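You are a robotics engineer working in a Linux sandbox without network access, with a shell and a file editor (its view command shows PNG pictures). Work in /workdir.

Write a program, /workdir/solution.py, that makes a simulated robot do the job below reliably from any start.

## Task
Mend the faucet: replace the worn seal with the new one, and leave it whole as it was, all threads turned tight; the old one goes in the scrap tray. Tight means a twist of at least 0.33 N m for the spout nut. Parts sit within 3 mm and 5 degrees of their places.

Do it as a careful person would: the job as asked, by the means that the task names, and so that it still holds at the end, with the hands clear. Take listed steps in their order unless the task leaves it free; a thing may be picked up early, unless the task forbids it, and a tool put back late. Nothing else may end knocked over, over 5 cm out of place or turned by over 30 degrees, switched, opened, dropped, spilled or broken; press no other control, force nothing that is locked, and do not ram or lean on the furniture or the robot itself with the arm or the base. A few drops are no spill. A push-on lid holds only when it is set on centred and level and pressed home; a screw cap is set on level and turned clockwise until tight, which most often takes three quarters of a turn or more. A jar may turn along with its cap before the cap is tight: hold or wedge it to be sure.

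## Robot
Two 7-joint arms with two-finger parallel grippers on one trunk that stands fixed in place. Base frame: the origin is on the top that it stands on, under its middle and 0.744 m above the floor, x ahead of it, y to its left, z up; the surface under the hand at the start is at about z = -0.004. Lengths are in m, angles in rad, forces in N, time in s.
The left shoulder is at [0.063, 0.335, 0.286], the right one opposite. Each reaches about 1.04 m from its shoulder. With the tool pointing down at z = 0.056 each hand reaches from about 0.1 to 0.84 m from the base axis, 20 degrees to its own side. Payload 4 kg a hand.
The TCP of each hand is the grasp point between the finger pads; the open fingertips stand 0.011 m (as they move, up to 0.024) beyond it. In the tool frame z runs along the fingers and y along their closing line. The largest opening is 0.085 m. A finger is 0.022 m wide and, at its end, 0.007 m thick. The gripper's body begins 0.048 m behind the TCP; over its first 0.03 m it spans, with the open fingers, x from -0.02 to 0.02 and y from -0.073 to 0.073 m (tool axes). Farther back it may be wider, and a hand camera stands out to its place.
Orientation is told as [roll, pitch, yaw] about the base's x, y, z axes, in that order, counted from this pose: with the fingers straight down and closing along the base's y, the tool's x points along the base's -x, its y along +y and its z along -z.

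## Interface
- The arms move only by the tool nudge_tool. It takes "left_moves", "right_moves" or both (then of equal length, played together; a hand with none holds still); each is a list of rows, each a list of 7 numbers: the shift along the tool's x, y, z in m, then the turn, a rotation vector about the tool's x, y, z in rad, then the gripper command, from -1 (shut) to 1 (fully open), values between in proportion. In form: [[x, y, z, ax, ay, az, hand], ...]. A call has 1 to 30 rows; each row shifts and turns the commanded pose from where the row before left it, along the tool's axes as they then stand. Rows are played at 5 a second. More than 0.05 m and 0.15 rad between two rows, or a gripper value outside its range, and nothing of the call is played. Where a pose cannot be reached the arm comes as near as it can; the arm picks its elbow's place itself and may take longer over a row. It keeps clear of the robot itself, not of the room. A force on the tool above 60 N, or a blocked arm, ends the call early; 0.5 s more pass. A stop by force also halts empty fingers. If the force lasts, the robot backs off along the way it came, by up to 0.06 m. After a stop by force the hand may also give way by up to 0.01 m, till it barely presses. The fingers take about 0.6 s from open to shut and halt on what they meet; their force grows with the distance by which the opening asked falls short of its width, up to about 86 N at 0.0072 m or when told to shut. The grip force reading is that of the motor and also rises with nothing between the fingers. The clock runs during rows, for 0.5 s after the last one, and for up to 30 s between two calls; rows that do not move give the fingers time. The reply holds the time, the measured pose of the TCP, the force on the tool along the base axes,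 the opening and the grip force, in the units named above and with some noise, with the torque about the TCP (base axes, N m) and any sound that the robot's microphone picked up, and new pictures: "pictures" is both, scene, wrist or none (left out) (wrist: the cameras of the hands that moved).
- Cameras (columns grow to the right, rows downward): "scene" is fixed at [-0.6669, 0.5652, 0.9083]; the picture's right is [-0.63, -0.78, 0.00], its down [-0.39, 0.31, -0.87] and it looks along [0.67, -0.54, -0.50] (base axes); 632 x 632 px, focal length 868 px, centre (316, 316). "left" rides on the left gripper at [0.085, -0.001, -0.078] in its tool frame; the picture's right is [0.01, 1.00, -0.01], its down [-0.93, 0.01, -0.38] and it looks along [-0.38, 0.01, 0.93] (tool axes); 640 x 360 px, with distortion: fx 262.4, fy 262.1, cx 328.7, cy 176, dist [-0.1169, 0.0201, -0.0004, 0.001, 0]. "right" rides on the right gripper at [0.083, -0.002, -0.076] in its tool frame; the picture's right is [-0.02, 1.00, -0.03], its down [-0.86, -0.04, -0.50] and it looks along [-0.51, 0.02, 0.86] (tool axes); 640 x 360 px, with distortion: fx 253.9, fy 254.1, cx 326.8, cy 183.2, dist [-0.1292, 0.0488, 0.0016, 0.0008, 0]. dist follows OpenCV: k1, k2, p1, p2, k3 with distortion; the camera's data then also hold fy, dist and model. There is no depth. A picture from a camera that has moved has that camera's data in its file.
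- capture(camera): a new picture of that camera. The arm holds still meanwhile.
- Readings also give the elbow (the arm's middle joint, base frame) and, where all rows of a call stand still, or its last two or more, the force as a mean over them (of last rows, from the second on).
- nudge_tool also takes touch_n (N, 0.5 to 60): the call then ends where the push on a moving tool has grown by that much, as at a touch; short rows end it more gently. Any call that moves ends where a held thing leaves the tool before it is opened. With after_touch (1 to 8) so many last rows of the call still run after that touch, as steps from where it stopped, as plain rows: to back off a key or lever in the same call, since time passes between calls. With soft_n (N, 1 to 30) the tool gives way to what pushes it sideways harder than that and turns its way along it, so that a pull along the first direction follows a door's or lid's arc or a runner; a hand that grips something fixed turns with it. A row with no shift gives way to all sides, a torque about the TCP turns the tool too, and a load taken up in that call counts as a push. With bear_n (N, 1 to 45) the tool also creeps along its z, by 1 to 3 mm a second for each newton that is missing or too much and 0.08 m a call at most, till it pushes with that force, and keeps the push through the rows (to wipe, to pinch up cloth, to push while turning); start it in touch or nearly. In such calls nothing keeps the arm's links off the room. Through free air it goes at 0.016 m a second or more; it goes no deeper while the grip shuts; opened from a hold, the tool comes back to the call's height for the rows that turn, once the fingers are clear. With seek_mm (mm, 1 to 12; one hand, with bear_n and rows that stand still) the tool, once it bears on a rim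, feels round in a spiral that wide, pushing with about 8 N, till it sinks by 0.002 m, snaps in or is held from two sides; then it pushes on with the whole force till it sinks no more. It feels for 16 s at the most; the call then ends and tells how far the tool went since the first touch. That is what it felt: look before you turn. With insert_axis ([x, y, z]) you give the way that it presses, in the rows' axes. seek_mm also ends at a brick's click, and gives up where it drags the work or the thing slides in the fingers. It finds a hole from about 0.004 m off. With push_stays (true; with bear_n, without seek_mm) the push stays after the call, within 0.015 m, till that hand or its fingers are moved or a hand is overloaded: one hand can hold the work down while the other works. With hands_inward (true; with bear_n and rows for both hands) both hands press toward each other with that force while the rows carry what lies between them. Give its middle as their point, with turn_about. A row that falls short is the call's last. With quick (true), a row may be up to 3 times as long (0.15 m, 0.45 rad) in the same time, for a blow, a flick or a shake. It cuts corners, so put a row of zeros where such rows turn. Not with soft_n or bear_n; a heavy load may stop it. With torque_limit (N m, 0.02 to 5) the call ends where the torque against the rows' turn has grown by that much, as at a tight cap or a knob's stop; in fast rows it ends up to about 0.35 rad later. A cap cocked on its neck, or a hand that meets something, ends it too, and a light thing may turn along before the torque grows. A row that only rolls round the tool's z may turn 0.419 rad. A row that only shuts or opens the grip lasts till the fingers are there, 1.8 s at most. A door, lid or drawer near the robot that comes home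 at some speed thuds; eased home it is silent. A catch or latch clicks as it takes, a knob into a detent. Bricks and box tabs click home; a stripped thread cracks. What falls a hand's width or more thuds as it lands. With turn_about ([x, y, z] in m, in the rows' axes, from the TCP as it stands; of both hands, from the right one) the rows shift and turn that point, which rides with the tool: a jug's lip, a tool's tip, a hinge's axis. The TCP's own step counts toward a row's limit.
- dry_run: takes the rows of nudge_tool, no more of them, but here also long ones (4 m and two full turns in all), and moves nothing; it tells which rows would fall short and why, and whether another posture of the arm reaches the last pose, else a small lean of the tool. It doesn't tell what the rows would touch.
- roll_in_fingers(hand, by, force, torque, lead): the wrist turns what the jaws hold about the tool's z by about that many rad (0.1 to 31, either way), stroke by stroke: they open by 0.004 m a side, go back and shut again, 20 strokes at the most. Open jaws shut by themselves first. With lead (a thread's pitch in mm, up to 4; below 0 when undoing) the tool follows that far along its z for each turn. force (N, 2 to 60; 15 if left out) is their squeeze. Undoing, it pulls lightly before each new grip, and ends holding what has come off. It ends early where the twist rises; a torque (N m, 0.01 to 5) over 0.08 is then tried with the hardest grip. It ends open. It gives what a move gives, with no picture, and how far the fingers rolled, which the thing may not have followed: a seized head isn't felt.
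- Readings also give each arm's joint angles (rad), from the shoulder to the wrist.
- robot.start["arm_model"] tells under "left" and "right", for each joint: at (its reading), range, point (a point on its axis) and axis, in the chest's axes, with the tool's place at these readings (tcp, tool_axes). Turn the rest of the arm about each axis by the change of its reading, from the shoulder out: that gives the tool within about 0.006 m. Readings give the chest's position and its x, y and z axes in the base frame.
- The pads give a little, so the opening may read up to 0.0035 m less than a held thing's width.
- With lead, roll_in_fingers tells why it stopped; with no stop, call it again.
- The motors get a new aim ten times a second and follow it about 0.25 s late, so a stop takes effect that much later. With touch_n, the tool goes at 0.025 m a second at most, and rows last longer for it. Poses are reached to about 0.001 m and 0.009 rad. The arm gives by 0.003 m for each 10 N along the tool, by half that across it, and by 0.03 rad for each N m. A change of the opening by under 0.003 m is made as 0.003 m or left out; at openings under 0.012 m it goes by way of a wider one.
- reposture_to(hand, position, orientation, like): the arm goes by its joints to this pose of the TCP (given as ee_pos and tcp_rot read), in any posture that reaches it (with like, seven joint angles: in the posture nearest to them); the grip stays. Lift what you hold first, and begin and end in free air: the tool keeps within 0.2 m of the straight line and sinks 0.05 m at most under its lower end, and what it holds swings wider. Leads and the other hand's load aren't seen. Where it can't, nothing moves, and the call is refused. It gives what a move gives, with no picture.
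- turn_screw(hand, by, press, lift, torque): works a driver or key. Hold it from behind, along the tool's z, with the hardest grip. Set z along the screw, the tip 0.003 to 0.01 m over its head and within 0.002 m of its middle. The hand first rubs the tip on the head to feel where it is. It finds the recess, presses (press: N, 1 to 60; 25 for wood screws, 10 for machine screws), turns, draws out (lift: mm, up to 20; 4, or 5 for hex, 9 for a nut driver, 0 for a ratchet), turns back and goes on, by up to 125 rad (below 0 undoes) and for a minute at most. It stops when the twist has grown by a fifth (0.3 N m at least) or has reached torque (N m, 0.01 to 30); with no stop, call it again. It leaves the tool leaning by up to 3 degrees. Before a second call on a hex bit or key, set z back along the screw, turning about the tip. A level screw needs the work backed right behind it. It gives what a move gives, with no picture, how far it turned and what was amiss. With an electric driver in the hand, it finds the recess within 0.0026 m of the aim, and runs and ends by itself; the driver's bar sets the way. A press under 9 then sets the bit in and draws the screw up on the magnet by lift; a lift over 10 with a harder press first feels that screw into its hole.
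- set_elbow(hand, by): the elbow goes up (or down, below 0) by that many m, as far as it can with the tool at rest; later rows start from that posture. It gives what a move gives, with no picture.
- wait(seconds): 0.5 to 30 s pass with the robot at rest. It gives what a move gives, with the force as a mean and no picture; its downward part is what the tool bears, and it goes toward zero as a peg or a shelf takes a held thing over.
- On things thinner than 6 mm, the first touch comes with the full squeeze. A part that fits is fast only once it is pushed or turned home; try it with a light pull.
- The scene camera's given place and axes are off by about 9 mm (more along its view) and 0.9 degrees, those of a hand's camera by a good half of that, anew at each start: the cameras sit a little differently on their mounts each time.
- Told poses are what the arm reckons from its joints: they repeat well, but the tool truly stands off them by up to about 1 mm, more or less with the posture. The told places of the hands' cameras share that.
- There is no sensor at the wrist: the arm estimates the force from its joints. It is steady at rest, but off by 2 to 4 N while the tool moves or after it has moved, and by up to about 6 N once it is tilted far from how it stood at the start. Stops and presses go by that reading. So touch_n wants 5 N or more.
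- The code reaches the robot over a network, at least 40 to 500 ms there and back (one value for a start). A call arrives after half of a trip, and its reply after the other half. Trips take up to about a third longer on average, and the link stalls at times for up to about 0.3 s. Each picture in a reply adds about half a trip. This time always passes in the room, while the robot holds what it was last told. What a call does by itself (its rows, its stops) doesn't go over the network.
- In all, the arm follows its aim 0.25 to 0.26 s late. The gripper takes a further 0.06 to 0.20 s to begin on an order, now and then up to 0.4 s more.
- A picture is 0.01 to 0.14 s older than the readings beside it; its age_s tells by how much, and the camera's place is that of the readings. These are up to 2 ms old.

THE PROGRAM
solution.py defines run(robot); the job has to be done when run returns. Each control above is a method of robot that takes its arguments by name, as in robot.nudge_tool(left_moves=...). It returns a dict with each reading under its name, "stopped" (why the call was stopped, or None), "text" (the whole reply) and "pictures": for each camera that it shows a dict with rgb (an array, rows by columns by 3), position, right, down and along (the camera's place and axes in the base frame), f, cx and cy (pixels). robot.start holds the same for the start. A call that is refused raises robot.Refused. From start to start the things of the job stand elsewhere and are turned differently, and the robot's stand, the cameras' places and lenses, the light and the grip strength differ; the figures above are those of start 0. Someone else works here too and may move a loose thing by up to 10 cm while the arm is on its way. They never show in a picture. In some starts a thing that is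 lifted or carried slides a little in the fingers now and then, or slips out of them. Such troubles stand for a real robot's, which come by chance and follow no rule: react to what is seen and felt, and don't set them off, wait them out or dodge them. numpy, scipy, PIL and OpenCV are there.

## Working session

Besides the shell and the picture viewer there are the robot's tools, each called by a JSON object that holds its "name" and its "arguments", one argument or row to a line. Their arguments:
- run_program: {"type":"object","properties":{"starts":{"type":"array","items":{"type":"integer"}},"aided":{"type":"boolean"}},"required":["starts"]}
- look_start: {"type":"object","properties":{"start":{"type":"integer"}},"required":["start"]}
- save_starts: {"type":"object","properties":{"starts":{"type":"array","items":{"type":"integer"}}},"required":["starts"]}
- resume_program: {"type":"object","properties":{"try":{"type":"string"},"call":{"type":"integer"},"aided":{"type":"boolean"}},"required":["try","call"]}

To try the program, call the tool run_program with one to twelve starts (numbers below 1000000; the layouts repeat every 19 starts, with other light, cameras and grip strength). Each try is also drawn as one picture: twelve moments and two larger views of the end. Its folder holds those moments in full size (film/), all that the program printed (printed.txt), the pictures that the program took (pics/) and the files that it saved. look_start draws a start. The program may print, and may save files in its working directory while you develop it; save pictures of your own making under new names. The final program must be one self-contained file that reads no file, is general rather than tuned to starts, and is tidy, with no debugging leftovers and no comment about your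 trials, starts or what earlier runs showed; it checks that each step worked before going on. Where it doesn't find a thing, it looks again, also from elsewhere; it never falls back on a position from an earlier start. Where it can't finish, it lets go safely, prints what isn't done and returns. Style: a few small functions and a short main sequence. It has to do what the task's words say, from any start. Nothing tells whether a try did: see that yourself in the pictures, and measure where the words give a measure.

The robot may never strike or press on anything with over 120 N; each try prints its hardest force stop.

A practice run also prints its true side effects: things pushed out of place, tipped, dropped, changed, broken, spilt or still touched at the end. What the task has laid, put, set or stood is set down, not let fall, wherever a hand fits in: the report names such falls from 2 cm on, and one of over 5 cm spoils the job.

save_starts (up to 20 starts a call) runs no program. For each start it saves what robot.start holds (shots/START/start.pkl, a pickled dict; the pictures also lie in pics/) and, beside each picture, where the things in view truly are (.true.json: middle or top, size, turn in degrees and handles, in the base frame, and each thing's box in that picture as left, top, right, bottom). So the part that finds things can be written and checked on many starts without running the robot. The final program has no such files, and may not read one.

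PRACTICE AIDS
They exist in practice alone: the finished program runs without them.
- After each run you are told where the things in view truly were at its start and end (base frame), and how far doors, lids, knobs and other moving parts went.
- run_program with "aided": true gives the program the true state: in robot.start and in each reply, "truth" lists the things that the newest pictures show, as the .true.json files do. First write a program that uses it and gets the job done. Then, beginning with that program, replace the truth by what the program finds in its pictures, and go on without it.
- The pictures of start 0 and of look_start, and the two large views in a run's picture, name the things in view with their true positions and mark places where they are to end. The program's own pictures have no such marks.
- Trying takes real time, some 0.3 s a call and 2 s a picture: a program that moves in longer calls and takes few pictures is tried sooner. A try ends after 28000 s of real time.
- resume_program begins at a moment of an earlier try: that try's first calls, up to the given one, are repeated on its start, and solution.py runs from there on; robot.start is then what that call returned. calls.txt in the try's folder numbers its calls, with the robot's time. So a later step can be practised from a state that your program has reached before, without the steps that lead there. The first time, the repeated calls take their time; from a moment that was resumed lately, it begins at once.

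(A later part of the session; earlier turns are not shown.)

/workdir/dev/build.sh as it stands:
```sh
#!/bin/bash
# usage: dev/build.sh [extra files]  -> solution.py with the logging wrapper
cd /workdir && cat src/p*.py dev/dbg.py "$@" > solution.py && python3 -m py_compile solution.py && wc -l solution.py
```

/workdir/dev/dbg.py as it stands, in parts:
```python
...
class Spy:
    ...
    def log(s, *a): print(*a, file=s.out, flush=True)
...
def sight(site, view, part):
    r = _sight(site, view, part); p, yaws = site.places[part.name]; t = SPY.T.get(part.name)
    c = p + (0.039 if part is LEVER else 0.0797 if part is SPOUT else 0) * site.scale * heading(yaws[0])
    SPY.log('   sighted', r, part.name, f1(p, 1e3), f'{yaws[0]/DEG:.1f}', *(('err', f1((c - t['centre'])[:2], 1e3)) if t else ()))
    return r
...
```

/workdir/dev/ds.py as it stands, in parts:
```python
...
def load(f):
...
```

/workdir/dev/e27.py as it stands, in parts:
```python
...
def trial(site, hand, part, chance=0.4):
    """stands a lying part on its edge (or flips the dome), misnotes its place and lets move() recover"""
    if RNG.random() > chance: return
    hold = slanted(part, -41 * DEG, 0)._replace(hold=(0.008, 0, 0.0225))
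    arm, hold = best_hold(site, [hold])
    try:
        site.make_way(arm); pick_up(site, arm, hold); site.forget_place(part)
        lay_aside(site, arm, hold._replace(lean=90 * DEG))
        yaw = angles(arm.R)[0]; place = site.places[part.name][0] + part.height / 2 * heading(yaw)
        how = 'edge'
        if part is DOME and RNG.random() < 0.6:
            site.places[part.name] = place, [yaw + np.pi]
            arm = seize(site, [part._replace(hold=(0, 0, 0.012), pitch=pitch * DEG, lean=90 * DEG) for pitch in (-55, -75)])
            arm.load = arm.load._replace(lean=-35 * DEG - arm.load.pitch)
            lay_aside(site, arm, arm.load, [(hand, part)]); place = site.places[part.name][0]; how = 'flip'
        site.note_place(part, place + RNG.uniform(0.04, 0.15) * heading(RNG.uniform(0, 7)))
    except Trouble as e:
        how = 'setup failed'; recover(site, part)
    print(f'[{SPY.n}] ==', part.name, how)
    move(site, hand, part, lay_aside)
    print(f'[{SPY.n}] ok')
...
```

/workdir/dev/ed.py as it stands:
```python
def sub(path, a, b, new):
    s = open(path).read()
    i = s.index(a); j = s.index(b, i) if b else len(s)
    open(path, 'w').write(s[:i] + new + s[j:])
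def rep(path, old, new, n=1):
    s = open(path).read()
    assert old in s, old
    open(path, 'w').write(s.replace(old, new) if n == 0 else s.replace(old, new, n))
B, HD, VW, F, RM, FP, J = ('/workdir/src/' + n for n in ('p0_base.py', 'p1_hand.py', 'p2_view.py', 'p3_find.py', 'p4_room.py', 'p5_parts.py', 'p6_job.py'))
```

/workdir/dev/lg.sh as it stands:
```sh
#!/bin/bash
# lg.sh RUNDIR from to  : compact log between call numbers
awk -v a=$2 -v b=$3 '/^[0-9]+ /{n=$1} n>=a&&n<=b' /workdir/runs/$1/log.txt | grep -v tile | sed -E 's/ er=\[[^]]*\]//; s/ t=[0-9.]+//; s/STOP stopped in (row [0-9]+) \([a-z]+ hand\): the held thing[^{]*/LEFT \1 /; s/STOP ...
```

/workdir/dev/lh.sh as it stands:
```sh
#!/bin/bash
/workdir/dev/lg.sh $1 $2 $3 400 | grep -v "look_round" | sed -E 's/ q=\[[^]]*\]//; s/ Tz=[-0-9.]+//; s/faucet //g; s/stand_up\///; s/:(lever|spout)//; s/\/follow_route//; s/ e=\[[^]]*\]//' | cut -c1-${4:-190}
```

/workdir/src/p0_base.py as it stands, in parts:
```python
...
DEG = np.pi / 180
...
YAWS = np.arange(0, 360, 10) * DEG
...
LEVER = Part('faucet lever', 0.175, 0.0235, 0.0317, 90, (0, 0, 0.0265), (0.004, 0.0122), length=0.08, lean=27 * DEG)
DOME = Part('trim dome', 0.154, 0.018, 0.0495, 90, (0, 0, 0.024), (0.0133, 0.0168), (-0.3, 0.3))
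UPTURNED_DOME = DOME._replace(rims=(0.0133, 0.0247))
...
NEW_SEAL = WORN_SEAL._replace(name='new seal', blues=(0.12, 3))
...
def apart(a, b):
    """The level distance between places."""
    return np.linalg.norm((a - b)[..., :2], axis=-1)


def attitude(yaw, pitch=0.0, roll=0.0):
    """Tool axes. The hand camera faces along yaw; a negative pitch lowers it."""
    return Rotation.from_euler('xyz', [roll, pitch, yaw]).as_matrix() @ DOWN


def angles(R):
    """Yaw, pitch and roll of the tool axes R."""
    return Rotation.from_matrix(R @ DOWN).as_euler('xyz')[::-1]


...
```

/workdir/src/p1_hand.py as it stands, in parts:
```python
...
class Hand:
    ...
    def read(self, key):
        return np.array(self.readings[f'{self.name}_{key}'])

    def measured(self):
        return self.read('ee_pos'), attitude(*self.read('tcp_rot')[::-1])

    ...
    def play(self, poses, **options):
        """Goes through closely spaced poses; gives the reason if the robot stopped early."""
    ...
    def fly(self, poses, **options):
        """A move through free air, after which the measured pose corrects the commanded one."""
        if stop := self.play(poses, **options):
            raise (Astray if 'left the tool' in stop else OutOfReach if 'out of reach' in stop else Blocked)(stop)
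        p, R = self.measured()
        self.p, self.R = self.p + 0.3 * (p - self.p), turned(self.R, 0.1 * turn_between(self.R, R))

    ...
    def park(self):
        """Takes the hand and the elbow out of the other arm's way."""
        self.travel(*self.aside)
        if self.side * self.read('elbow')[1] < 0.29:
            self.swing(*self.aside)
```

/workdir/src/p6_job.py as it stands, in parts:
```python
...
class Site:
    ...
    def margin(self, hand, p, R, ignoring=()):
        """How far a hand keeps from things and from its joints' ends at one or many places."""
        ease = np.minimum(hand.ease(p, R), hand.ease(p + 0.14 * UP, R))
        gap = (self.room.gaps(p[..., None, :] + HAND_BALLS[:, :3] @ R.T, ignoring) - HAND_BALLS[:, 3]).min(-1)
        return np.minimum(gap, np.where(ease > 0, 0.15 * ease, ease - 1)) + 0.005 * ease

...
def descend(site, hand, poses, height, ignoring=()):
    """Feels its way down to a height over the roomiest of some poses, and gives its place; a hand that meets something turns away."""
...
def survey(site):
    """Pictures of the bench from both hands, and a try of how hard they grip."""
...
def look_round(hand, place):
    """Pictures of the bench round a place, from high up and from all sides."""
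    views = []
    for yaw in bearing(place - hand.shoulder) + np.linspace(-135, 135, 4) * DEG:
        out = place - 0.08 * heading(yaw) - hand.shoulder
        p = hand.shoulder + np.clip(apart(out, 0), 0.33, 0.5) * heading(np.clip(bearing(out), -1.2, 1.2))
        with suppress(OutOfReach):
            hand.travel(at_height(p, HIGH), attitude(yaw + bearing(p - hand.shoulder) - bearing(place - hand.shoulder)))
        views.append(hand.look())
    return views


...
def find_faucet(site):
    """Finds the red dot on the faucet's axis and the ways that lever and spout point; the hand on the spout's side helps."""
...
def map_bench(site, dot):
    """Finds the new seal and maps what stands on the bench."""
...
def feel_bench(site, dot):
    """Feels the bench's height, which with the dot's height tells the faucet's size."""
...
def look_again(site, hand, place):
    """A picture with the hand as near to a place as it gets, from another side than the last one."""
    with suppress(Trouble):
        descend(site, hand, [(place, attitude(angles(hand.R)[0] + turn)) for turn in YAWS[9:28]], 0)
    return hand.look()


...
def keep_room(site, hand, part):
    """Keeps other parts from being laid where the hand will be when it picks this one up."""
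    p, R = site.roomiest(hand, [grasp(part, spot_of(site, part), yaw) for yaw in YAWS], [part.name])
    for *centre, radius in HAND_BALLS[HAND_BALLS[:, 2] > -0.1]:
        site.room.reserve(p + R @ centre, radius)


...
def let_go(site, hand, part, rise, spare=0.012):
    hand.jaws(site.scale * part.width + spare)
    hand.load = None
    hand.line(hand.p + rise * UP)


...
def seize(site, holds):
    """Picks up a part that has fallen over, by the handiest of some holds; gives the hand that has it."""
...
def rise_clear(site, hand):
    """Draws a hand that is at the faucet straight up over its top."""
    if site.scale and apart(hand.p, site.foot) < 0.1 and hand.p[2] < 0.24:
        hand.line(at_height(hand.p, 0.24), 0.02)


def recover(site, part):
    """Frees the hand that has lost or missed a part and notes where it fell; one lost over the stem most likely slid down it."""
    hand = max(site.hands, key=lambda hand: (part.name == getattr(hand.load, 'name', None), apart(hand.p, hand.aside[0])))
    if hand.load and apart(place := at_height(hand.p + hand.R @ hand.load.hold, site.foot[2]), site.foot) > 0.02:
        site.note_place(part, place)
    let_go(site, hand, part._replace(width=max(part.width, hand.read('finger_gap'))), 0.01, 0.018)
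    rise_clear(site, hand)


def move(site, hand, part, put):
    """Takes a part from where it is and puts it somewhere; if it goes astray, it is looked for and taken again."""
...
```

{"name": "run_program", "arguments": {
  "starts": [298,299,300,301,302,303],
  "aided": true
}}

```text
start 298: the program ran to its end; ended at 1212 s after 401 calls; force stops 0; side effects: none; picture: runs/058_start298/film.png
truly, at the start (base frame, m): new seal middle [0.139, -0.003, 0.001], turned -52.0 degrees; spout middle [0.343, 0.178, 0.105], turned 61.0 degrees; slip ring middle [0.308, 0.116, 0.126], turned -104.0 degrees; spout nut middle [0.308, 0.117, 0.137], turned -104.0 degrees; trim dome middle [0.308, 0.117, 0.154], turned -104.0 degrees; faucet lever middle [0.339, 0.108, 0.184], turned -104.0 degrees; worn seal middle [0.308, 0.117, 0.063], turned -104.0 degrees; scrap tray top [0.325, -0.131, 0.001], turned -108.0 degrees; leaflet middle [0.48, -0.188, 0.132], turned -105.0 degrees; scrap tray middle [0.325, -0.131, 0.01], turned -108.0 degrees
truly, at the end (base frame, m): new seal middle [0.139, -0.003, 0.001], turned -52.0 degrees; spout middle [0.14, -0.171, 0.025], turned 130.0 degrees; slip ring middle [0.09, 0.101, 0.001], turned 164.0 degrees; spout nut middle [0.161, 0.15, 0.003], turned -73.0 degrees; trim dome middle [0.48, 0.128, 0.005], turned 26.0 degrees; faucet lever middle [0.473, 0.363, 0.007], turned 49.0 degrees; scrap tray top [0.325, -0.131, 0.001], turned -108.0 degrees; yellow triangle tile middle [0.35, 0.477, 0.003], turned 93.0 degrees
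[94] blocked stopped in row 6 (left hand): the force on the tool changed by as much as was asked; the c
[94] blocked something is in the way
[94] astray trim dome: the trim dome is out of reach
[96] == trim dome setup failed
[109] astray trim dome: the trim dome is not in the fingers
[137] ok
[229] == slip ring edge
[238] astray slip ring: the slip ring is out of reach
[249] lay_flat slip ring 1 err [1 0 -1] 90
[272] astray slip ring: the slip ring is not in the fingers
[314] ok
[375] == worn seal edge
[388] astray worn seal: the worn seal was not found
The faucet is not mended: right hand out of reach, approached as far as the arm can. Parts that are off it: new seal, faucet lever, trim dome, spout nut, slip ring, worn seal, spout.
t=1212.4 lever 338/-27d dome 228 nut 202 ring 252 spout 412/69d seal 216

start 299: the program ran to its end; ended at 1170 s after 359 calls; force stops 0; side effects: none; picture: runs/058_start299/film.png
truly, at the start (base frame, m): new seal middle [0.34, -0.105, 0.002], turned 166.0 degrees; spout middle [0.311, 0.21, 0.111], turned 70.0 degrees; slip ring middle [0.285, 0.14, 0.132], turned -95.0 degrees; spout nut middle [0.285, 0.14, 0.144], turned -95.0 degrees; trim dome middle [0.285, 0.14, 0.162], turned -95.0 degrees; faucet lever middle [0.318, 0.137, 0.193], turned -95.0 degrees; worn seal middle [0.285, 0.14, 0.067], turned -95.0 degrees; scrap tray top [0.12, 0.103, 0.001], turned -17.0 degrees; leaflet middle [0.535, -0.113, 0.122], turned -91.0 degrees
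truly, at the end (base frame, m): new seal middle [0.34, -0.105, 0.002], turned 166.0 degrees; spout middle [0.31, 0.21, 0.11], turned 70.0 degrees; slip ring middle [0.285, 0.141, 0.133], turned -94.0 degrees; spout nut middle [0.165, -0.177, 0.022], turned -80.0 degrees; trim dome middle [0.151, -0.069, 0.006], turned 4.0 degrees; faucet lever middle [0.467, 0.208, 0.008], turned 20.0 degrees; worn seal middle [0.285, 0.14, 0.067], turned -95.0 degrees; scrap tray top [0.12, 0.103, 0.001], turned -17.0 degrees; cream cleanser middle [0.31, -0.358, 0.105], turned -159.0 degrees; tall mug middle [0.517, 0.387, 0.067], turned 172.0 degrees
[106] == trim dome edge
[109] astray trim dome: the trim dome is out of reach
[127] blocked stopped in row 5 (right hand): the force on the tool changed by as much as was asked; the 
[127] blocked something is in the way
[128] astray trim dome: the trim dome was not found
[149] astray trim dome: the trim dome was not found
[172] astray trim dome: the trim dome was not found
[184] lay_flat trim dome 4 err [4 -3 -0] 90
[263] ok
[341] == spout nut edge
[352] astray spout nut: the spout nut was not found
The faucet is not mended: left hand out of reach, approached as far as the arm can. Parts that are off it: new seal, faucet lever, trim dome, spout nut.
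t=1170.3 lever 248/-65d dome 293 nut 360 ring 1 spout 1/0d seal 259

start 300: the program ran to its end; ended at 2785 s after 881 calls; force stops 0; side effects: none; picture: runs/058_start300/film.png
truly, at the start (base frame, m): new seal middle [0.185, -0.253, 0.002], turned 132.0 degrees; spout middle [0.325, -0.075, 0.11], turned 75.0 degrees; slip ring middle [0.307, -0.147, 0.131], turned -90.0 degrees; spout nut middle [0.307, -0.147, 0.143], turned -90.0 degrees; trim dome middle [0.307, -0.147, 0.161], turned -90.0 degrees; faucet lever middle [0.34, -0.147, 0.192], turned -90.0 degrees; worn seal middle [0.307, -0.147, 0.066], turned -90.0 degrees; scrap tray top [0.375, -0.365, 0.001], turned -82.0 degrees; can of peach halves middle [0.353, -0.576, 0.052], turned -53.0 degrees; leaflet middle [0.579, -0.256, 0.12], turned -92.0 degrees; scrap tray middle [0.375, -0.365, 0.009], turned -82.0 degrees
truly, at the end (base frame, m): new seal middle [0.307, -0.146, 0.066], turned 110.0 degrees; spout middle [0.325, -0.076, 0.11], turned 75.0 degrees; slip ring middle [0.306, -0.148, 0.131], turned -99.0 degrees; spout nut middle [0.307, -0.147, 0.143], turned -80.0 degrees; trim dome middle [0.307, -0.147, 0.161], turned -155.0 degrees; faucet lever middle [0.34, -0.146, 0.192], turned -88.0 degrees; worn seal middle [0.373, -0.364, 0.006], turned 176.0 degrees; scrap tray top [0.375, -0.365, 0.001], turned -82.0 degrees; can of peach halves middle [0.353, -0.576, 0.052], turned -53.0 degrees; red square tile middle [0.411, 0.453, 0.003], turned -110.0 degrees
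[105] astray trim dome: the trim dome is out of reach
[107] == trim dome setup failed
[116] astray trim dome: the trim dome was not found
[136] astray trim dome: the trim dome was not found
[157] astray trim dome: the trim dome was not found
[175] astray trim dome: the trim dome was not found
[189] lay_flat trim dome 4 err [3 -5 -0] 90
[200] astray trim dome: stopped in row 5 (right hand): the held thing left the tool;
[223] astray trim dome: stopped in row 4 (right hand): the held thing left the tool;
[282] ok
[315] astray new seal: stopped in row 6 (right hand): the held thing left the tool;
[317] == new seal setup failed
[326] astray new seal: the new seal was not found
[352] ok
[412] astray spout nut: stopped in row 14 (right hand): the held thing left the tool
[473] == spout nut edge
[480] astray spout nut: the spout nut was not found
[493] lay_flat spout nut 1 err [-0 1 -1] 90
[519] astray spout nut: stopped in row 4 (right hand): the held thing left the tool;
[546] astray spout nut: stopped in row 7 (right hand): the held thing left the tool;
[576] ok
[699] astray spout nut: stopped in row 3 (right hand): the held thing left the tool;
t=2784.9 lever 1/2d dome 0 nut 0 ring 1 spout 1/0d seal 1

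start 301: the program ran to its end; ended at 2442 s after 773 calls; force stops 0; side effects: none; picture: runs/058_start301/film.png
truly, at the start (base frame, m): new seal middle [0.683, 0.169, 0.005], turned 17.0 degrees; spout middle [0.588, -0.082, 0.112], turned -19.0 degrees; slip ring middle [0.519, -0.059, 0.133], turned 176.0 degrees; spout nut middle [0.519, -0.059, 0.144], turned 176.0 degrees; trim dome middle [0.519, -0.059, 0.161], turned 176.0 degrees; faucet lever middle [0.517, -0.092, 0.193], turned 176.0 degrees; worn seal middle [0.519, -0.059, 0.068], turned 176.0 degrees; scrap tray top [0.301, -0.136, 0.004], turned 173.0 degrees; leaflet middle [0.403, -0.334, 0.125], turned 173.0 degrees; can of iced tea middle [0.521, 0.141, 0.055], turned -135.0 degrees; scrap tray middle [0.301, -0.136, 0.013], turned 173.0 degrees
truly, at the end (base frame, m): new seal middle [0.519, -0.059, 0.068], turned -36.0 degrees; spout middle [0.589, -0.081, 0.112], turned -19.0 degrees; slip ring middle [0.519, -0.058, 0.133], turned 174.0 degrees; spout nut middle [0.519, -0.059, 0.144], turned 32.0 degrees; trim dome middle [0.519, -0.059, 0.161], turned 140.0 degrees; faucet lever middle [0.516, -0.092, 0.193], turned 174.0 degrees; worn seal middle [0.3, -0.141, 0.009], turned 78.0 degrees; scrap tray top [0.301, -0.136, 0.004], turned 173.0 degrees; leaflet middle [0.403, -0.334, 0.125], turned 173.0 degrees
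[107] == trim dome edge
[114] astray trim dome: the trim dome was not found
[136] astray trim dome: the trim dome was not found
[159] astray trim dome: the trim dome was not found
[170] lay_flat trim dome 3 err [4 1 -0] 90
[235] ok
[327] == spout nut edge
[340] astray spout nut: the spout nut was not found
[351] lay_flat spout nut 1 err [1 4 -1] 90
[398] ok
[431] == slip ring edge
[444] astray slip ring: the slip ring was not found
[455] lay_flat slip ring 1 err [5 -1 -1] 90
[502] ok
t=2442.1 lever 1/-2d dome 0 nut 0 ring 1 spout 1/0d seal 0

start 302: the program ran to its end; ended at 1777 s after 656 calls; force stops 0; side effects: none; picture: runs/058_start302/film.png
truly, at the start (base frame, m): new seal middle [0.142, 0.001, -0.003], turned 43.0 degrees; spout middle [0.35, 0.198, 0.098], turned 73.0 degrees; slip ring middle [0.329, 0.133, 0.119], turned -92.0 degrees; spout nut middle [0.329, 0.132, 0.13], turned 85.0 degrees; trim dome middle [0.329, 0.132, 0.146], turned -92.0 degrees; faucet lever middle [0.361, 0.131, 0.175], turned -92.0 degrees; worn seal middle [0.329, 0.132, 0.058], turned -92.0 degrees; scrap tray top [0.397, -0.105, -0.003], turned -83.0 degrees; leaflet middle [0.589, -0.105, 0.134], turned -90.0 degrees; scrap tray middle [0.397, -0.105, 0.006], turned -83.0 degrees; box of waffle mix middle [0.308, -0.384, 0.088], turned 115.0 degrees
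truly, at the end (base frame, m): new seal middle [0.329, 0.132, 0.058], turned 25.0 degrees; spout middle [0.35, 0.197, 0.099], turned 72.0 degrees; slip ring middle [0.329, 0.131, 0.118], turned -86.0 degrees; spout nut middle [0.329, 0.132, 0.129], turned -9.0 degrees; trim dome middle [0.329, 0.132, 0.146], turned 155.0 degrees; faucet lever middle [0.361, 0.131, 0.175], turned -92.0 degrees; worn seal middle [0.397, -0.107, 0.002], turned 3.0 degrees; scrap tray top [0.397, -0.105, -0.003], turned -83.0 degrees; box of waffle mix middle [0.308, -0.384, 0.088], turned 115.0 degrees
[72] astray faucet lever: stopped in row 6 (left hand): the held thing left the tool; 
fallen 0.47 180 err [-0 -3 0] 169
fallen 0.54 180 err [-1 -3 0] 169
[169] == trim dome edge
[178] astray trim dome: the trim dome was not found
[191] astray trim dome: the trim dome is out of reach
[212] astray trim dome: the trim dome was not found
[231] astray trim dome: the trim dome was not found
[243] lay_flat trim dome 4 err [2 -5 -0] 90
[308] ok
t=1777.0 lever 0/0d dome 0 nut 1 ring 2 spout 1/-1d seal 0

start 303: the program ran to its end; ended at 2284 s after 766 calls; force stops 0; side effects: none; picture: runs/058_start303/film.png
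truly, at the start (base frame, m): new seal middle [0.187, 0.139, -0.003], turned -95.0 degrees; spout middle [0.309, 0.07, 0.097], turned 60.0 degrees; slip ring middle [0.275, 0.01, 0.119], turned -105.0 degrees; spout nut middle [0.275, 0.01, 0.13], turned -142.0 degrees; trim dome middle [0.275, 0.01, 0.145], turned -105.0 degrees; faucet lever middle [0.305, 0.002, 0.175], turned -105.0 degrees; worn seal middle [0.274, 0.009, 0.057], turned -105.0 degrees; scrap tray top [0.226, -0.131, -0.004], turned 74.0 degrees; leaflet middle [0.447, -0.148, 0.118], turned -102.0 degrees; chickpea jar middle [0.683, 0.195, 0.068], turned -158.0 degrees; yellow triangle tile middle [0.311, 0.32, -0.002], turned 112.0 degrees; scrap tray middle [0.226, -0.131, 0.005], turned 74.0 degrees; white diamond tile middle [0.472, 0.428, -0.002], turned -103.0 degrees; white diamond tile middle [0.406, 0.445, -0.002], turned -110.0 degrees; yellow triangle tile middle [0.536, 0.431, -0.002], turned -103.0 degrees
truly, at the end (base frame, m): new seal middle [0.275, 0.01, 0.057], turned -136.0 degrees; spout middle [0.31, 0.069, 0.098], turned 59.0 degrees; slip ring middle [0.275, 0.009, 0.118], turned -106.0 degrees; spout nut middle [0.275, 0.01, 0.129], turned -150.0 degrees; trim dome middle [0.275, 0.01, 0.145], turned -133.0 degrees; faucet lever middle [0.305, 0.001, 0.175], turned -105.0 degrees; worn seal middle [0.227, -0.128, 0.001], turned 109.0 degrees; scrap tray top [0.226, -0.131, -0.004], turned 74.0 degrees; can of peach halves middle [0.397, -0.493, 0.047], turned -63.0 degrees
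[106] astray trim dome: the trim dome is out of reach
[108] == trim dome setup failed
[116] astray trim dome: the trim dome was not found
[134] astray trim dome: the trim dome was not found
[152] astray trim dome: the trim dome was not found
[164] lay_flat trim dome 3 err [-4 2 0] 90
[226] ok
[374] == worn seal edge
[384] astray worn seal: the worn seal was not found
[403] astray worn seal: the worn seal was not found
[422] astray worn seal: the worn seal was not found
[434] lay_flat worn seal 3 err [-1 -1 1] 90
[492] ok
t=2284.3 lever 1/0d dome 0 nut 1 ring 1 spout 2/-1d seal 1
```

```bash
cd /workdir; dev/lh.sh 058_start298 384 397 230; echo; dev/lh.sh 058_start299 347 359 230
```

```text
384 trial/pick_up/look_again/descend/travel/swing_aside/swing:worn r p=[360.2 -479.7 450.3] a=[90 10 0] F=[-1 0 1] g=85.1/85 ff=0.1
385 trial/pick_up/look_again/descend/travel:worn r p=[201.6 275 342.1] a=[180 -0 0] F=[-0 0 2] g=85.1/85 ff=0.1
386 trial/pick_up/look_again/descend/travel:worn r p=[209 304.4 316.6] a=[180 0 0] F=[-2 0 1] g=85.1/85 ff=0
387 trial/pick_up/look_again/descend/travel:worn r p=[208.9 304.1 317.3] a=[180 -0 -0] F=[-2 0 1] g=85.1/85 ff=0.1 {'right hand out of reach, approached as far as the arm can': 'row 1 (row 1: joint 4, 6 at its end (1 is at the sho
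388 trial/pick_up/look_again/look:worn pic 44
 sighted None worn seal [260.9 546.6 -4.1] 0 err [32.9 40.6]
 ASTRAY worn seal the worn seal was not found
389 trial/recover/recover/let_go/jaws:worn r p=[208.9 304.2 317.2] a=[180 -0 0] F=[-2 0 0] g=85.1/85 ff=0.1
390 trial/recover/recover/let_go/line:worn r p=[207.8 303.2 322.0] a=[180 0 -0] F=[-1 -0 0] g=85.1/85 ff=0.1 {'right hand out of reach, approached as far as the arm can': 'row 1 (row 1: joint 4, 6 at its end (1 is at the shoulder)
391 give_up/jaws r p=[207.7 303.2 321.7] a=[180 0 -0] F=[-1 0 0] g=85.1/85 ff=0
392 give_up/park/travel r p=[359.9 -453.7 449.8] a=[90 5 -0] F=[-1 1 -0] g=85.1/85 ff=0
393 give_up/park/travel r p=[359.5 -480 449.6] a=[90 10 -0] F=[-0 0 -0] g=85.1/85 ff=0.1
 roomiest [141 -171 35] [130 11 0] margin 0.037 ease 0.24
394 give_up/lay_aside/descend/travel l p=[108.5 -132.5 333.3] a=[130 1 0] F=[1 1 0] g=17.9/0 ff=42.3 * spout [106 -130 319] yaw 130 tilt 3 in l [-3.9 0.2 14.2]
395 give_up/lay_aside/descend/travel l p=[140.8 -171.6 70.6] a=[130 11 0] F=[0 1 -1] g=17.9/0 ff=43.2 * spout [140 -171 56] yaw 130 tilt 12 in l [-3.7 0.2 14.2]
396 give_up/lay_aside/sink l p=[141.1 -171.9 39.6] a=[130 10 0] F=[1 0 -1] g=17.9/0 ff=42.4 TOUCH * spout [140 -171 26] yaw 130 tilt 10 in l [-3.8 0.2 13.1]
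397 give_up/lay_aside/let_go/jaws l p=[141 -171.9 39.6] a=[130 11 0] F=[0 1 2] g=30.7/30.3 ff=0.1 * spout [140 -171 25] yaw 130 tilt 10 in l [-4.1 0.1 14.1]



347 trial/lay_out/pick_up/look:nut pic 52
 sighted None spout nut [44.8 -229.6 -3.5] 0 err [-120.2 -52.6]
 roomiest [45 -230 127] [-20 0 0] margin -1.294 ease -0.29
348 trial/lay_out/pick_up/look_again/descend/travel/line:nut l p=[46.7 -222.8 369.3] a=[-110 -35 -0] F=[-2 0 -0] g=85.3/85 ff=0
349 trial/lay_out/pick_up/look_again/descend/travel/swing_aside/swing:nut l p=[359.9 480.3 449.8] a=[-90 10 0] F=[-1 -1 2] g=85.3/85 ff=0.1
350 trial/lay_out/pick_up/look_again/descend/travel:nut l p=[261.6 -133.2 389.0] a=[46 0 0] F=[-2 1 1] g=85.3/85 ff=0.1
351 trial/lay_out/pick_up/look_again/descend/travel:nut l p=[67 -226.5 372.8] a=[-14 0 0] F=[-1 1 1] g=85.3/85 ff=0.1 {'left hand out of reach, approached as far as the arm can': 'row 8 (row 8: the arm would meet the other arm; sh
352 trial/lay_out/pick_up/look_again/look:nut pic 53
 sighted None spout nut [44.8 -229.6 -3.5] 0 err [-120.2 -52.6]
 ASTRAY spout nut the spout nut was not found
353 trial/lay_out/recover/recover/let_go/jaws:nut l p=[67.4 -226.4 373.0] a=[-14 0 0] F=[-1 1 1] g=85.3/85 ff=0.1
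354 trial/lay_out/recover/recover/let_go/line:nut l p=[67.4 -226.4 373.0] a=[-14 0 0] F=[-1 1 1] g=85.3/85 ff=0.1 {'left hand out of reach, approached as far as the arm can': 'row 1 (row 1: the arm would meet the other arm; short 
355 give_up/jaws l p=[67.4 -226.4 373.0] a=[-14 0 0] F=[-1 1 1] g=85.3/85 ff=0.1
356 give_up/park/travel l p=[422.6 307.9 433.1] a=[-147 -0 -0] F=[-1 -2 1] g=85.3/85 ff=0
357 give_up/park/travel l p=[359.8 480.9 448.7] a=[-90 10 -0] F=[-2 -0 2] g=85.3/85 ff=0.2
358 give_up/jaws r p=[361.1 -480 450.5] a=[90 10 -0] F=[1 -2 0] g=72.8/72.8 ff=0
359 give_up/park/travel r p=[361.5 -480 450.5] a=[90 10 -0] F=[-0 0 -0] g=72.8/72.8 ff=0
state {'foot': array([ 0.285, 0.14 , -0.003]), 'scale': np.float64(1.0110873287628246), 'yaws': {'lever': np.float64(6.182828875189912), 'spout': np.float64(1.2217304763960306), 'trim dome': np.float64(0.0), 'spout nut': np.float6
```

```bash
cd /workdir && dev/lh.sh 058_start298 92 112 210; echo; dev/lh.sh 058_start298 262 274 210
```

```text
92 trial/pick_up/hover/descend/travel:dome l p=[466 278 369.3] a=[-160 0 0] F=[1 1 1] g=85.1/85 ff=0.1
93 trial/pick_up/hover/descend/travel:dome l p=[450.4 295.2 311.6] a=[-80 -8 -0] F=[0 1 1] g=85.1/85 ff=0
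94 trial/pick_up/hover/descend/travel:dome l p=[473.5 186.6 161.1] a=[-81 -30 2] F=[1 1 0] g=85.1/85 ff=0 TOUCH * box of waffle mix [588 264 92] yaw -123 tilt 0
 ASTRAY trim dome the trim dome is out of reach
95 trial/recover/recover/let_go/jaws:dome l p=[473.3 186.6 161.2] a=[-80 -30 2] F=[0 1 1] g=85.1/85 ff=0.1
96 trial/recover/recover/let_go/line:dome l p=[472.7 184.9 171.0] a=[-80 -30 2] F=[1 1 -0] g=85.1/85 ff=0.1
97 trial/pick_up/jaws:dome l p=[472.9 185 170.9] a=[-80 -30 1] F=[1 1 -0] g=85.1/85 ff=0.1
 roomiest [480 130 20] [30 0 0] margin 0.031 ease 0.44
98 trial/pick_up/hover/descend/travel:dome l p=[478 205.3 375.6] a=[111 -9 -3] F=[1 1 1] g=85.1/85 ff=0
99 trial/pick_up/hover/descend/travel:dome l p=[477.7 134.9 327.6] a=[30 -5 9] F=[0 0 2] g=85.1/85 ff=0
100 trial/pick_up/hover/descend/travel:dome l p=[476.6 171.2 77.7] a=[30 -4 8] F=[0 1 1] g=85.1/85 ff=0
101 trial/pick_up/look:dome pic 24
 sighted Part(name='trim dome', seat=0.154, height=0.018, width=0.0495, force=90, hold=(0, 0, 0.024), rims=(0.0133, 0.0168), blues=(-0.3, 0.3), pitch=0, turn=0, length=0, lean=0) trim dome [481 129 -4.1] 0 err 
102 trial/pick_up/travel:dome l p=[479.2 161.1 57.2] a=[30 -3 7] F=[0 -1 -0] g=85.1/85 ff=0.1
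103 trial/pick_up/straddle/jaws:dome l p=[479.3 161.3 57.1] a=[30 -3 7] F=[0 -1 -0] g=67.8/67.7 ff=0
104 trial/pick_up/straddle/line:dome l p=[480.2 153 47.2] a=[30 -3 7] F=[1 0 2] g=67.8/67.7 ff=0.1
105 trial/pick_up/straddle/sink:dome l p=[481.3 151.3 33.5] a=[30 -4 6] F=[-0 1 3] g=68.5/67.7 ff=0 TOUCH * trim dome [480 129 5] yaw -74 tilt 0 in l [14.1 -21.3 25.7]
106 trial/pick_up/straddle/sink:dome l p=[483 150.7 22.8] a=[30 -4 5] F=[2 -2 6] g=70.4/67.7 ff=2.4 * trim dome [474 140 5] yaw -73 tilt 0 in l [14.2 -6.3 16.4]
107 trial/pick_up/straddle/sink:dome l p=[481.9 152.3 23.2] a=[30 -4 6] F=[3 -1 4] g=70.1/67.7 ff=0.8 * trim dome [473 141 5] yaw -73 tilt 0 in l [14.5 -7 16.7]
108 trial/pick_up/grip/jaws:dome l p=[481.9 151.6 24.6] a=[30 -3 6] F=[1 1 4] g=28.5/25.9 ff=0 LEFT row 3 * trim dome [477 134 5] yaw -73 tilt 0 in l [14.2 -14.6 17.4]
109 trial/pick_up/grip/jaws:dome l p=[481.9 151.6 24.6] a=[30 -3 6] F=[1 1 4] g=28.5/25.9 ff=0.2
 ASTRAY trim dome the trim dome is not in the fingers
110 trial/recover/recover/let_go/jaws:dome l p=[481.7 151.7 24.3] a=[30 -3 6] F=[1 1 4] g=67.2/65.7 ff=0.7 * trim dome [488 115 5] yaw -74 tilt 0 in l [14.1 -36.6 14.9]
111 trial/recover/recover/let_go/line:dome l p=[482.3 151.7 33.6] a=[30 -3 6] F=[1 -0 0] g=65.9/65.7 ff=0.2 * trim dome [488 113 5] yaw -74 tilt 0 in l [16.1 -39 23.9]



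262 trial/lay_out/retrieve/lay_flat/lay_flat/lay_aside/let_go/jaws:ring l p=[154.1 -144.2 19.9] a=[-130 -35 0] F=[-0 0 1] g=62.7/62.5 ff=0.1 * slip ring [150 -148 1] yaw -45 tilt 0 in l [6.3 -0.7 18.6]
263 trial/lay_out/retrieve/lay_flat/lay_flat/lay_aside/let_go/line:ring l p=[154 -144.1 79.9] a=[-130 -35 0] F=[1 2 1] g=62.7/62.5 ff=0.1
264 trial/lay_out/pick_up/jaws:ring l p=[154.1 -144.2 79.6] a=[-130 -35 0] F=[1 2 1] g=84.8/85 ff=0
 roomiest [154 -145 20] [-130 -35 0] margin 0.044 ease 0.42
265 trial/lay_out/pick_up/hover/descend/travel:ring l p=[241 -41.5 305.4] a=[-130 -8 -0] F=[1 1 2] g=85.1/85 ff=0.1
266 trial/lay_out/pick_up/hover/descend/travel:ring l p=[153.3 -145 80.2] a=[-130 -35 0] F=[-0 1 1] g=84.8/85 ff=0.1
267 trial/lay_out/pick_up/look:ring pic 35
 sighted Part(name='slip ring', seat=0.13, height=0.009, width=0.0524, force=40, hold=(np.float64(0.008896170527804725), 0, 0.0235), rims=(0.0187, 0.0264), blues=(-0.3, 0.2), pitch=-0.6108652381980153, turn=0, 
268 trial/lay_out/pick_up/travel:ring l p=[155.5 -143.2 60.2] a=[-130 -35 0] F=[-0 1 0] g=84.8/85 ff=0 * slip ring [112 -189 1] yaw -45 tilt 0
269 trial/lay_out/pick_up/straddle/jaws:ring l p=[155.6 -143.2 60.1] a=[-130 -35 0] F=[0 2 0] g=70.7/70.5 ff=0.1
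270 trial/lay_out/pick_up/straddle/line:ring l p=[155.7 -143.2 50.1] a=[-130 -35 -0] F=[1 3 1] g=70.7/70.5 ff=0.2
271 trial/lay_out/pick_up/straddle/sink:ring l p=[155 -143.4 20.1] a=[-130 -35 -0] F=[1 2 1] g=70.7/70.5 ff=0.1
272 trial/lay_out/pick_up/grip/jaws:ring l p=[155.7 -143.2 20.7] a=[-130 -35 0] F=[0 3 4] g=41.3/40.8 ff=1.2
 ASTRAY slip ring the slip ring is not in the fingers
273 trial/lay_out/recover/recover/let_go/jaws:ring l p=[156 -143.1 19.7] a=[-130 -35 0] F=[0 2 1] g=69.1/68.5 ff=0
274 trial/lay_out/recover/recover/let_go/line:ring l p=[155.5 -143.2 30.0] a=[-130 -35 0] F=[1 1 0] g=69.1/68.5 ff=0.1
```

```bash
cd /workdir && dev/lh.sh 058_start298 86 93 210; grep -n "^94 " runs/058_start298/log.txt | cut -c1-600; python3 - <<'E'
import pickle
c=pickle.load(open('/workdir/runs/058_start298/calls.pkl','rb'))['calls']
x=[k for k in c if k['n']==94][0]
print(x['reply']['text'][:1500]); print(x['kw'])
E
ls runs/058_start298/film runs/058_start298/pics | head -50
```

```text
86 lay_aside/descend/travel:dome l p=[479.9 129.9 331.2] a=[30 -0 -0] F=[2 0 -0] g=46.1/25.9 ff=42.8 * trim dome [479 129 317] yaw -74 tilt 0 in l [1.3 -0.3 14.2]
87 lay_aside/descend/travel:dome l p=[480.8 129.7 54.7] a=[30 -0 -0] F=[-0 -1 0] g=46.1/25.9 ff=42.6 * trim dome [480 129 40] yaw -75 tilt 0 in l [1.1 -0.2 14.7]
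88 lay_aside/sink:dome l p=[480.9 129.2 19.9] a=[30 -0 -0] F=[1 1 1] g=46.1/25.9 ff=42.8 TOUCH * trim dome [480 129 5] yaw -75 tilt 0 in l [0.9 0.3 14.9]
89 lay_aside/let_go/jaws:dome l p=[480.9 129.2 19.8] a=[30 -0 -0] F=[1 1 0] g=60.2/59.7 ff=0.1
90 lay_aside/let_go/line:dome l p=[480.4 130.2 79.6] a=[30 -0 -0] F=[1 -0 0] g=60.2/59.7 ff=0.1
91 trial/pick_up/jaws:dome l p=[480.5 130.1 79.3] a=[30 -0 -0] F=[1 -0 0] g=85.1/85 ff=0
 roomiest [478 139 18] [-80 -41 -0] margin -0.003 ease 0.38
92 trial/pick_up/hover/descend/travel:dome l p=[466 278 369.3] a=[-160 0 0] F=[1 1 1] g=85.1/85 ff=0.1
93 trial/pick_up/hover/descend/travel:dome l p=[450.4 295.2 311.6] a=[-80 -8 -0] F=[0 1 1] g=85.1/85 ff=0

121:94 t=269.9 trial/pick_up/hover/descend/travel/follow_route:dome l p=[473.5 186.6 161.1] a=[-81 -30 2] e=[-5.0 48.0 83.0] er=[190 5 11] F=[1 1 0] Tz=-0.06 g=85.1/85.0 ff=0.0 q=[0.2 0.4 0.3 2.0 -0.9 0.9 -1.0] STOP stopped in row 6 (left hand): the force on the tool changed by as much as was asked; the commanded pose now lies on the row's line, as far along as th 
t: 269.9
left_ee_pos: [0.4735, 0.1866, 0.1611]
left_tcp_rot: [0.033, -0.527, -1.405]
left_force: [1.1, 0.7, 0.5]
left_ft_torque: [-0.07, 0.11, -0.06]
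left_finger_gap: 0.0851
left_finger_force: 0.0
left_joint angles: [0.216, 0.435, 0.323, 2.021, -0.932, 0.86, -0.988]
left_elbow: [0.236, 0.297, 0.6671]
right_ee_pos: [0.3601, -0.4806, 0.4496]
right_tcp_rot: [-0.002, 0.175, 1.567]
right_force: [-1.4, 0.4, -0.3]
right_ft_torque: [-0.05, -0.22, -0.1]
right_finger_gap: 0.0198
right_finger_force: 0.0
right_joint angles: [-0.754, 0.024, -0.45, 1.396, 0.178, 1.669, -1.246]
right_elbow: [0.0609, -0.34, 0.7069]
left joints allow a turn about the tool's z of: [6.109, -2.269]
chest position: [0.0, -0.0001, 0.2858]
chest axes: [[1.0, 0.0, 0.0], [0.0, 1.0, 0.0], [0.0, 0.0, 1.0]]
stopped in row 6 (left hand): the force on the tool changed by as much as was asked; the commanded pose now lies on the row's line, as far along as the tool got
{'left_moves': [[-0.0175, 0.0002, 0.032, -0.0001, -0.0719, 0.0007, 1.0], [-0.0147, -0.0, 0.0331, -0.0, -0.0715, 0.0, 1.0], [-0.012, -0.0, 0.0339, -0.0, -0.0716, 0.0, 1.0], [-0.0089, -0.0, 0.0345, -0.0, -0.0716, 0.0, 1.0], [-0.0059, -0.0, 0.0348, 0.0, -0.0715, 0.0, 1.0], [-0.0027, -0.0, 0.0348, 0.0, -0.0716, 0.0, 1.0], [0.0005, -0.0, 0.0344, 0.0, -0.0715, 0.0, 1.0], [0.0037, -0.0, 0.0337, 0.0, -0.0716, 0.0, 1.0], [0.0, -0.0, -0.0, 0.0, 0.0, 0.0, 1.0]], 'touch_n': 14}
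runs/058_start298/film:
00_0s.png
01_56s.png
02_85s.png
03_132s.png
04_201s.png
05_258s.png
06_375s.png
07_468s.png
08_656s.png
09_936s.png
10_1042s.png
11_1212s.png

runs/058_start298/pics:
000_left.json
000_left.png
000_right.json
000_right.png
000_scene.json
000_scene.png
005_right.json
005_right.png
010_left.json
010_left.png
012_right.json
012_right.png
015_right.json
015_right.png
019_left.json
019_left.png
021_left.json
021_left.png
025_left.json
025_left.png
028_left.json
028_left.png
030_left.json
030_left.png
033_left.json
033_left.png
035_left.json
035_left.png
038_left.json
038_left.png
044_right.json
044_right.png
046_right.json
046_right.png
049_right.json
```

View /workdir/runs/058_start298/film.png

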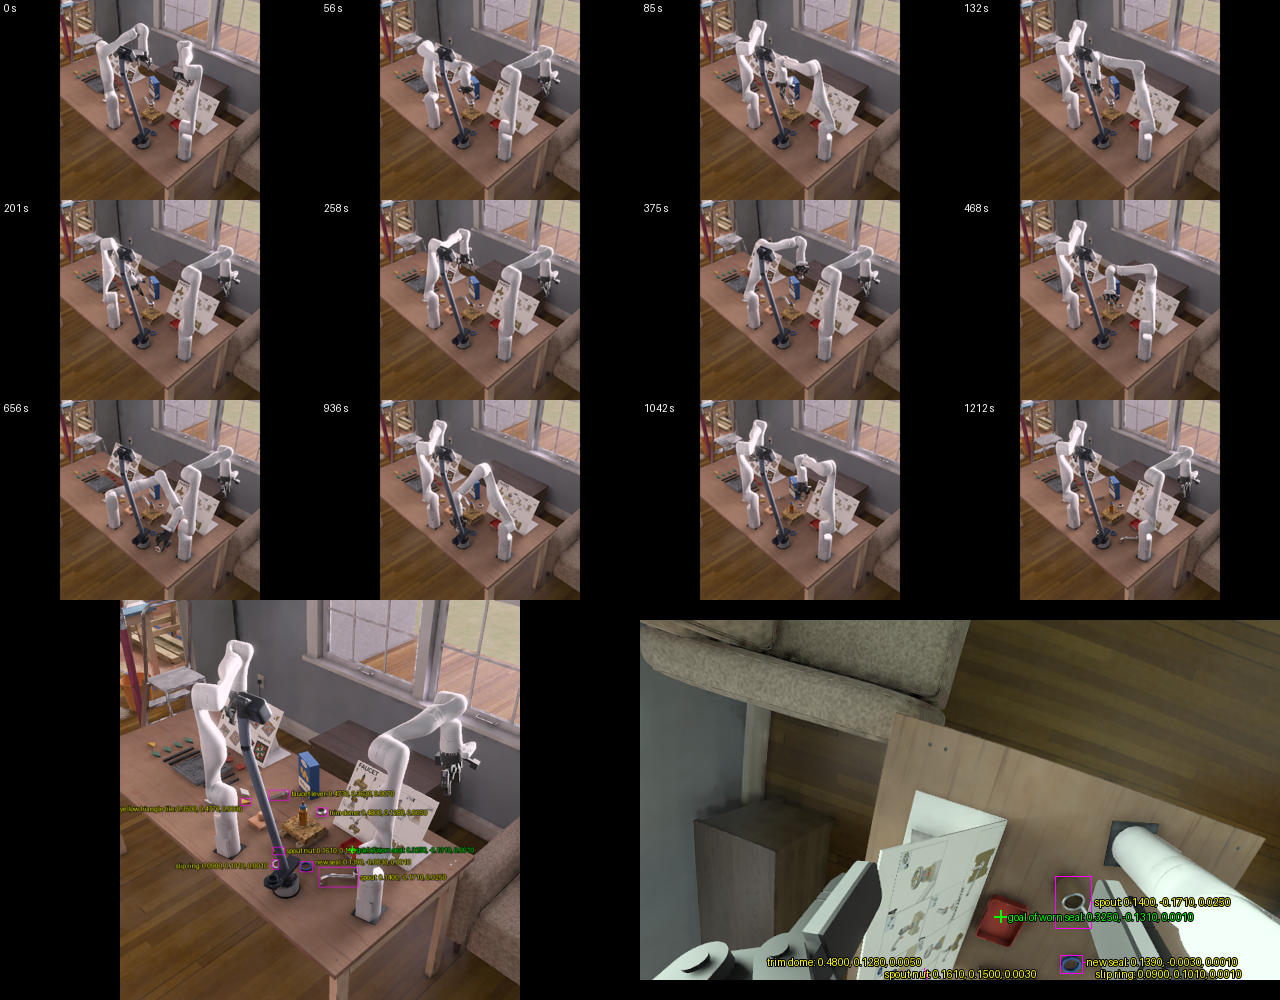

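```bash
cd /workdir && python3 - <<'E'
exec(open('dev/ed.py').read())
rep(HD, '''        if stop := self.play(poses, **options):
            raise (Astray''', '''        if stop := self.play(poses, **options):
            self.p, self.R = self.measured()
            raise (Astray''')
rep(J, '''    """A picture with the hand as near to a place as it gets, from another side than the last one."""
    with suppress(Trouble):
        descend(site, hand, [(place, attitude(angles(hand.R)[0] + turn)) for turn in YAWS[9:28]], 0)
''', '''    """A picture with the hand at a place, from another side than the last one if there is room."""
    poses = [(place, attitude(angles(hand.R)[0] + turn)) for turn in YAWS[9:28]]
    with suppress(Trouble):
        descend(site, hand, [pose for pose in poses if site.margin(hand, *pose) > -0.01], 0)
''')
rep(J, '''    let_go(site, hand, part._replace(width=max(part.width, hand.read('finger_gap'))), 0.01, 0.018)
    rise_clear(site, hand)
''', '''    with suppress(OutOfReach):
        let_go(site, hand, part._replace(width=max(part.width, hand.read('finger_gap'))), 0.01, 0.018)
        rise_clear(site, hand)
''')
rep('dev/e27.py', '''            site.places[part.name] = place, [yaw + np.pi]
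            arm = seize(site, [part._replace(hold=(0, 0, 0.012), pitch=pitch * DEG, lean=90 * DEG) for pitch in (-55, -75)])
            arm.load = arm.load._replace(lean=-35 * DEG - arm.load.pitch)
''', '''            site.places[part.name] = place, [yaw + np.pi]
            arm = seize(site, [part._replace(hold=(0, 0, 0.012), pitch=pitch * DEG, lean=-np.sign(pitch) * 90 * DEG, turn=np.pi * (pitch > 0)) for pitch in (-55, -75, 55, 75)])
            arm.load = arm.load._replace(lean=np.sign(arm.load.pitch) * 35 * DEG - arm.load.pitch)
''')
rep('dev/e27.py', "RNG.random() < 0.6", "RNG.random() < 1")
rep('dev/dbg.py', "SPY.log('   sighted', r, part.name", "SPY.log('   sighted', 'UPTURNED' if r is UPTURNED_DOME else bool(r), part.name")
E
cat > dev/e28.py <<'E'
def mend(site):
    survey(site); dot = find_faucet(site); map_bench(site, dot); feel_bench(site, dot)
    nearer = min(site.hands, key=lambda arm: apart(arm.shoulder, dot))
    keep_room(site, site.hand, NEW_SEAL)
    move(site, nearer, LEVER, lay_aside)
    move(site, nearer, DOME, lay_aside); trial(site, nearer, DOME, 1)
    move(site, nearer, DOME, press_on)
    nearer.park()
E
dev/build.sh dev/e27.py dev/e28.py
```

```text
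1703 solution.py
```

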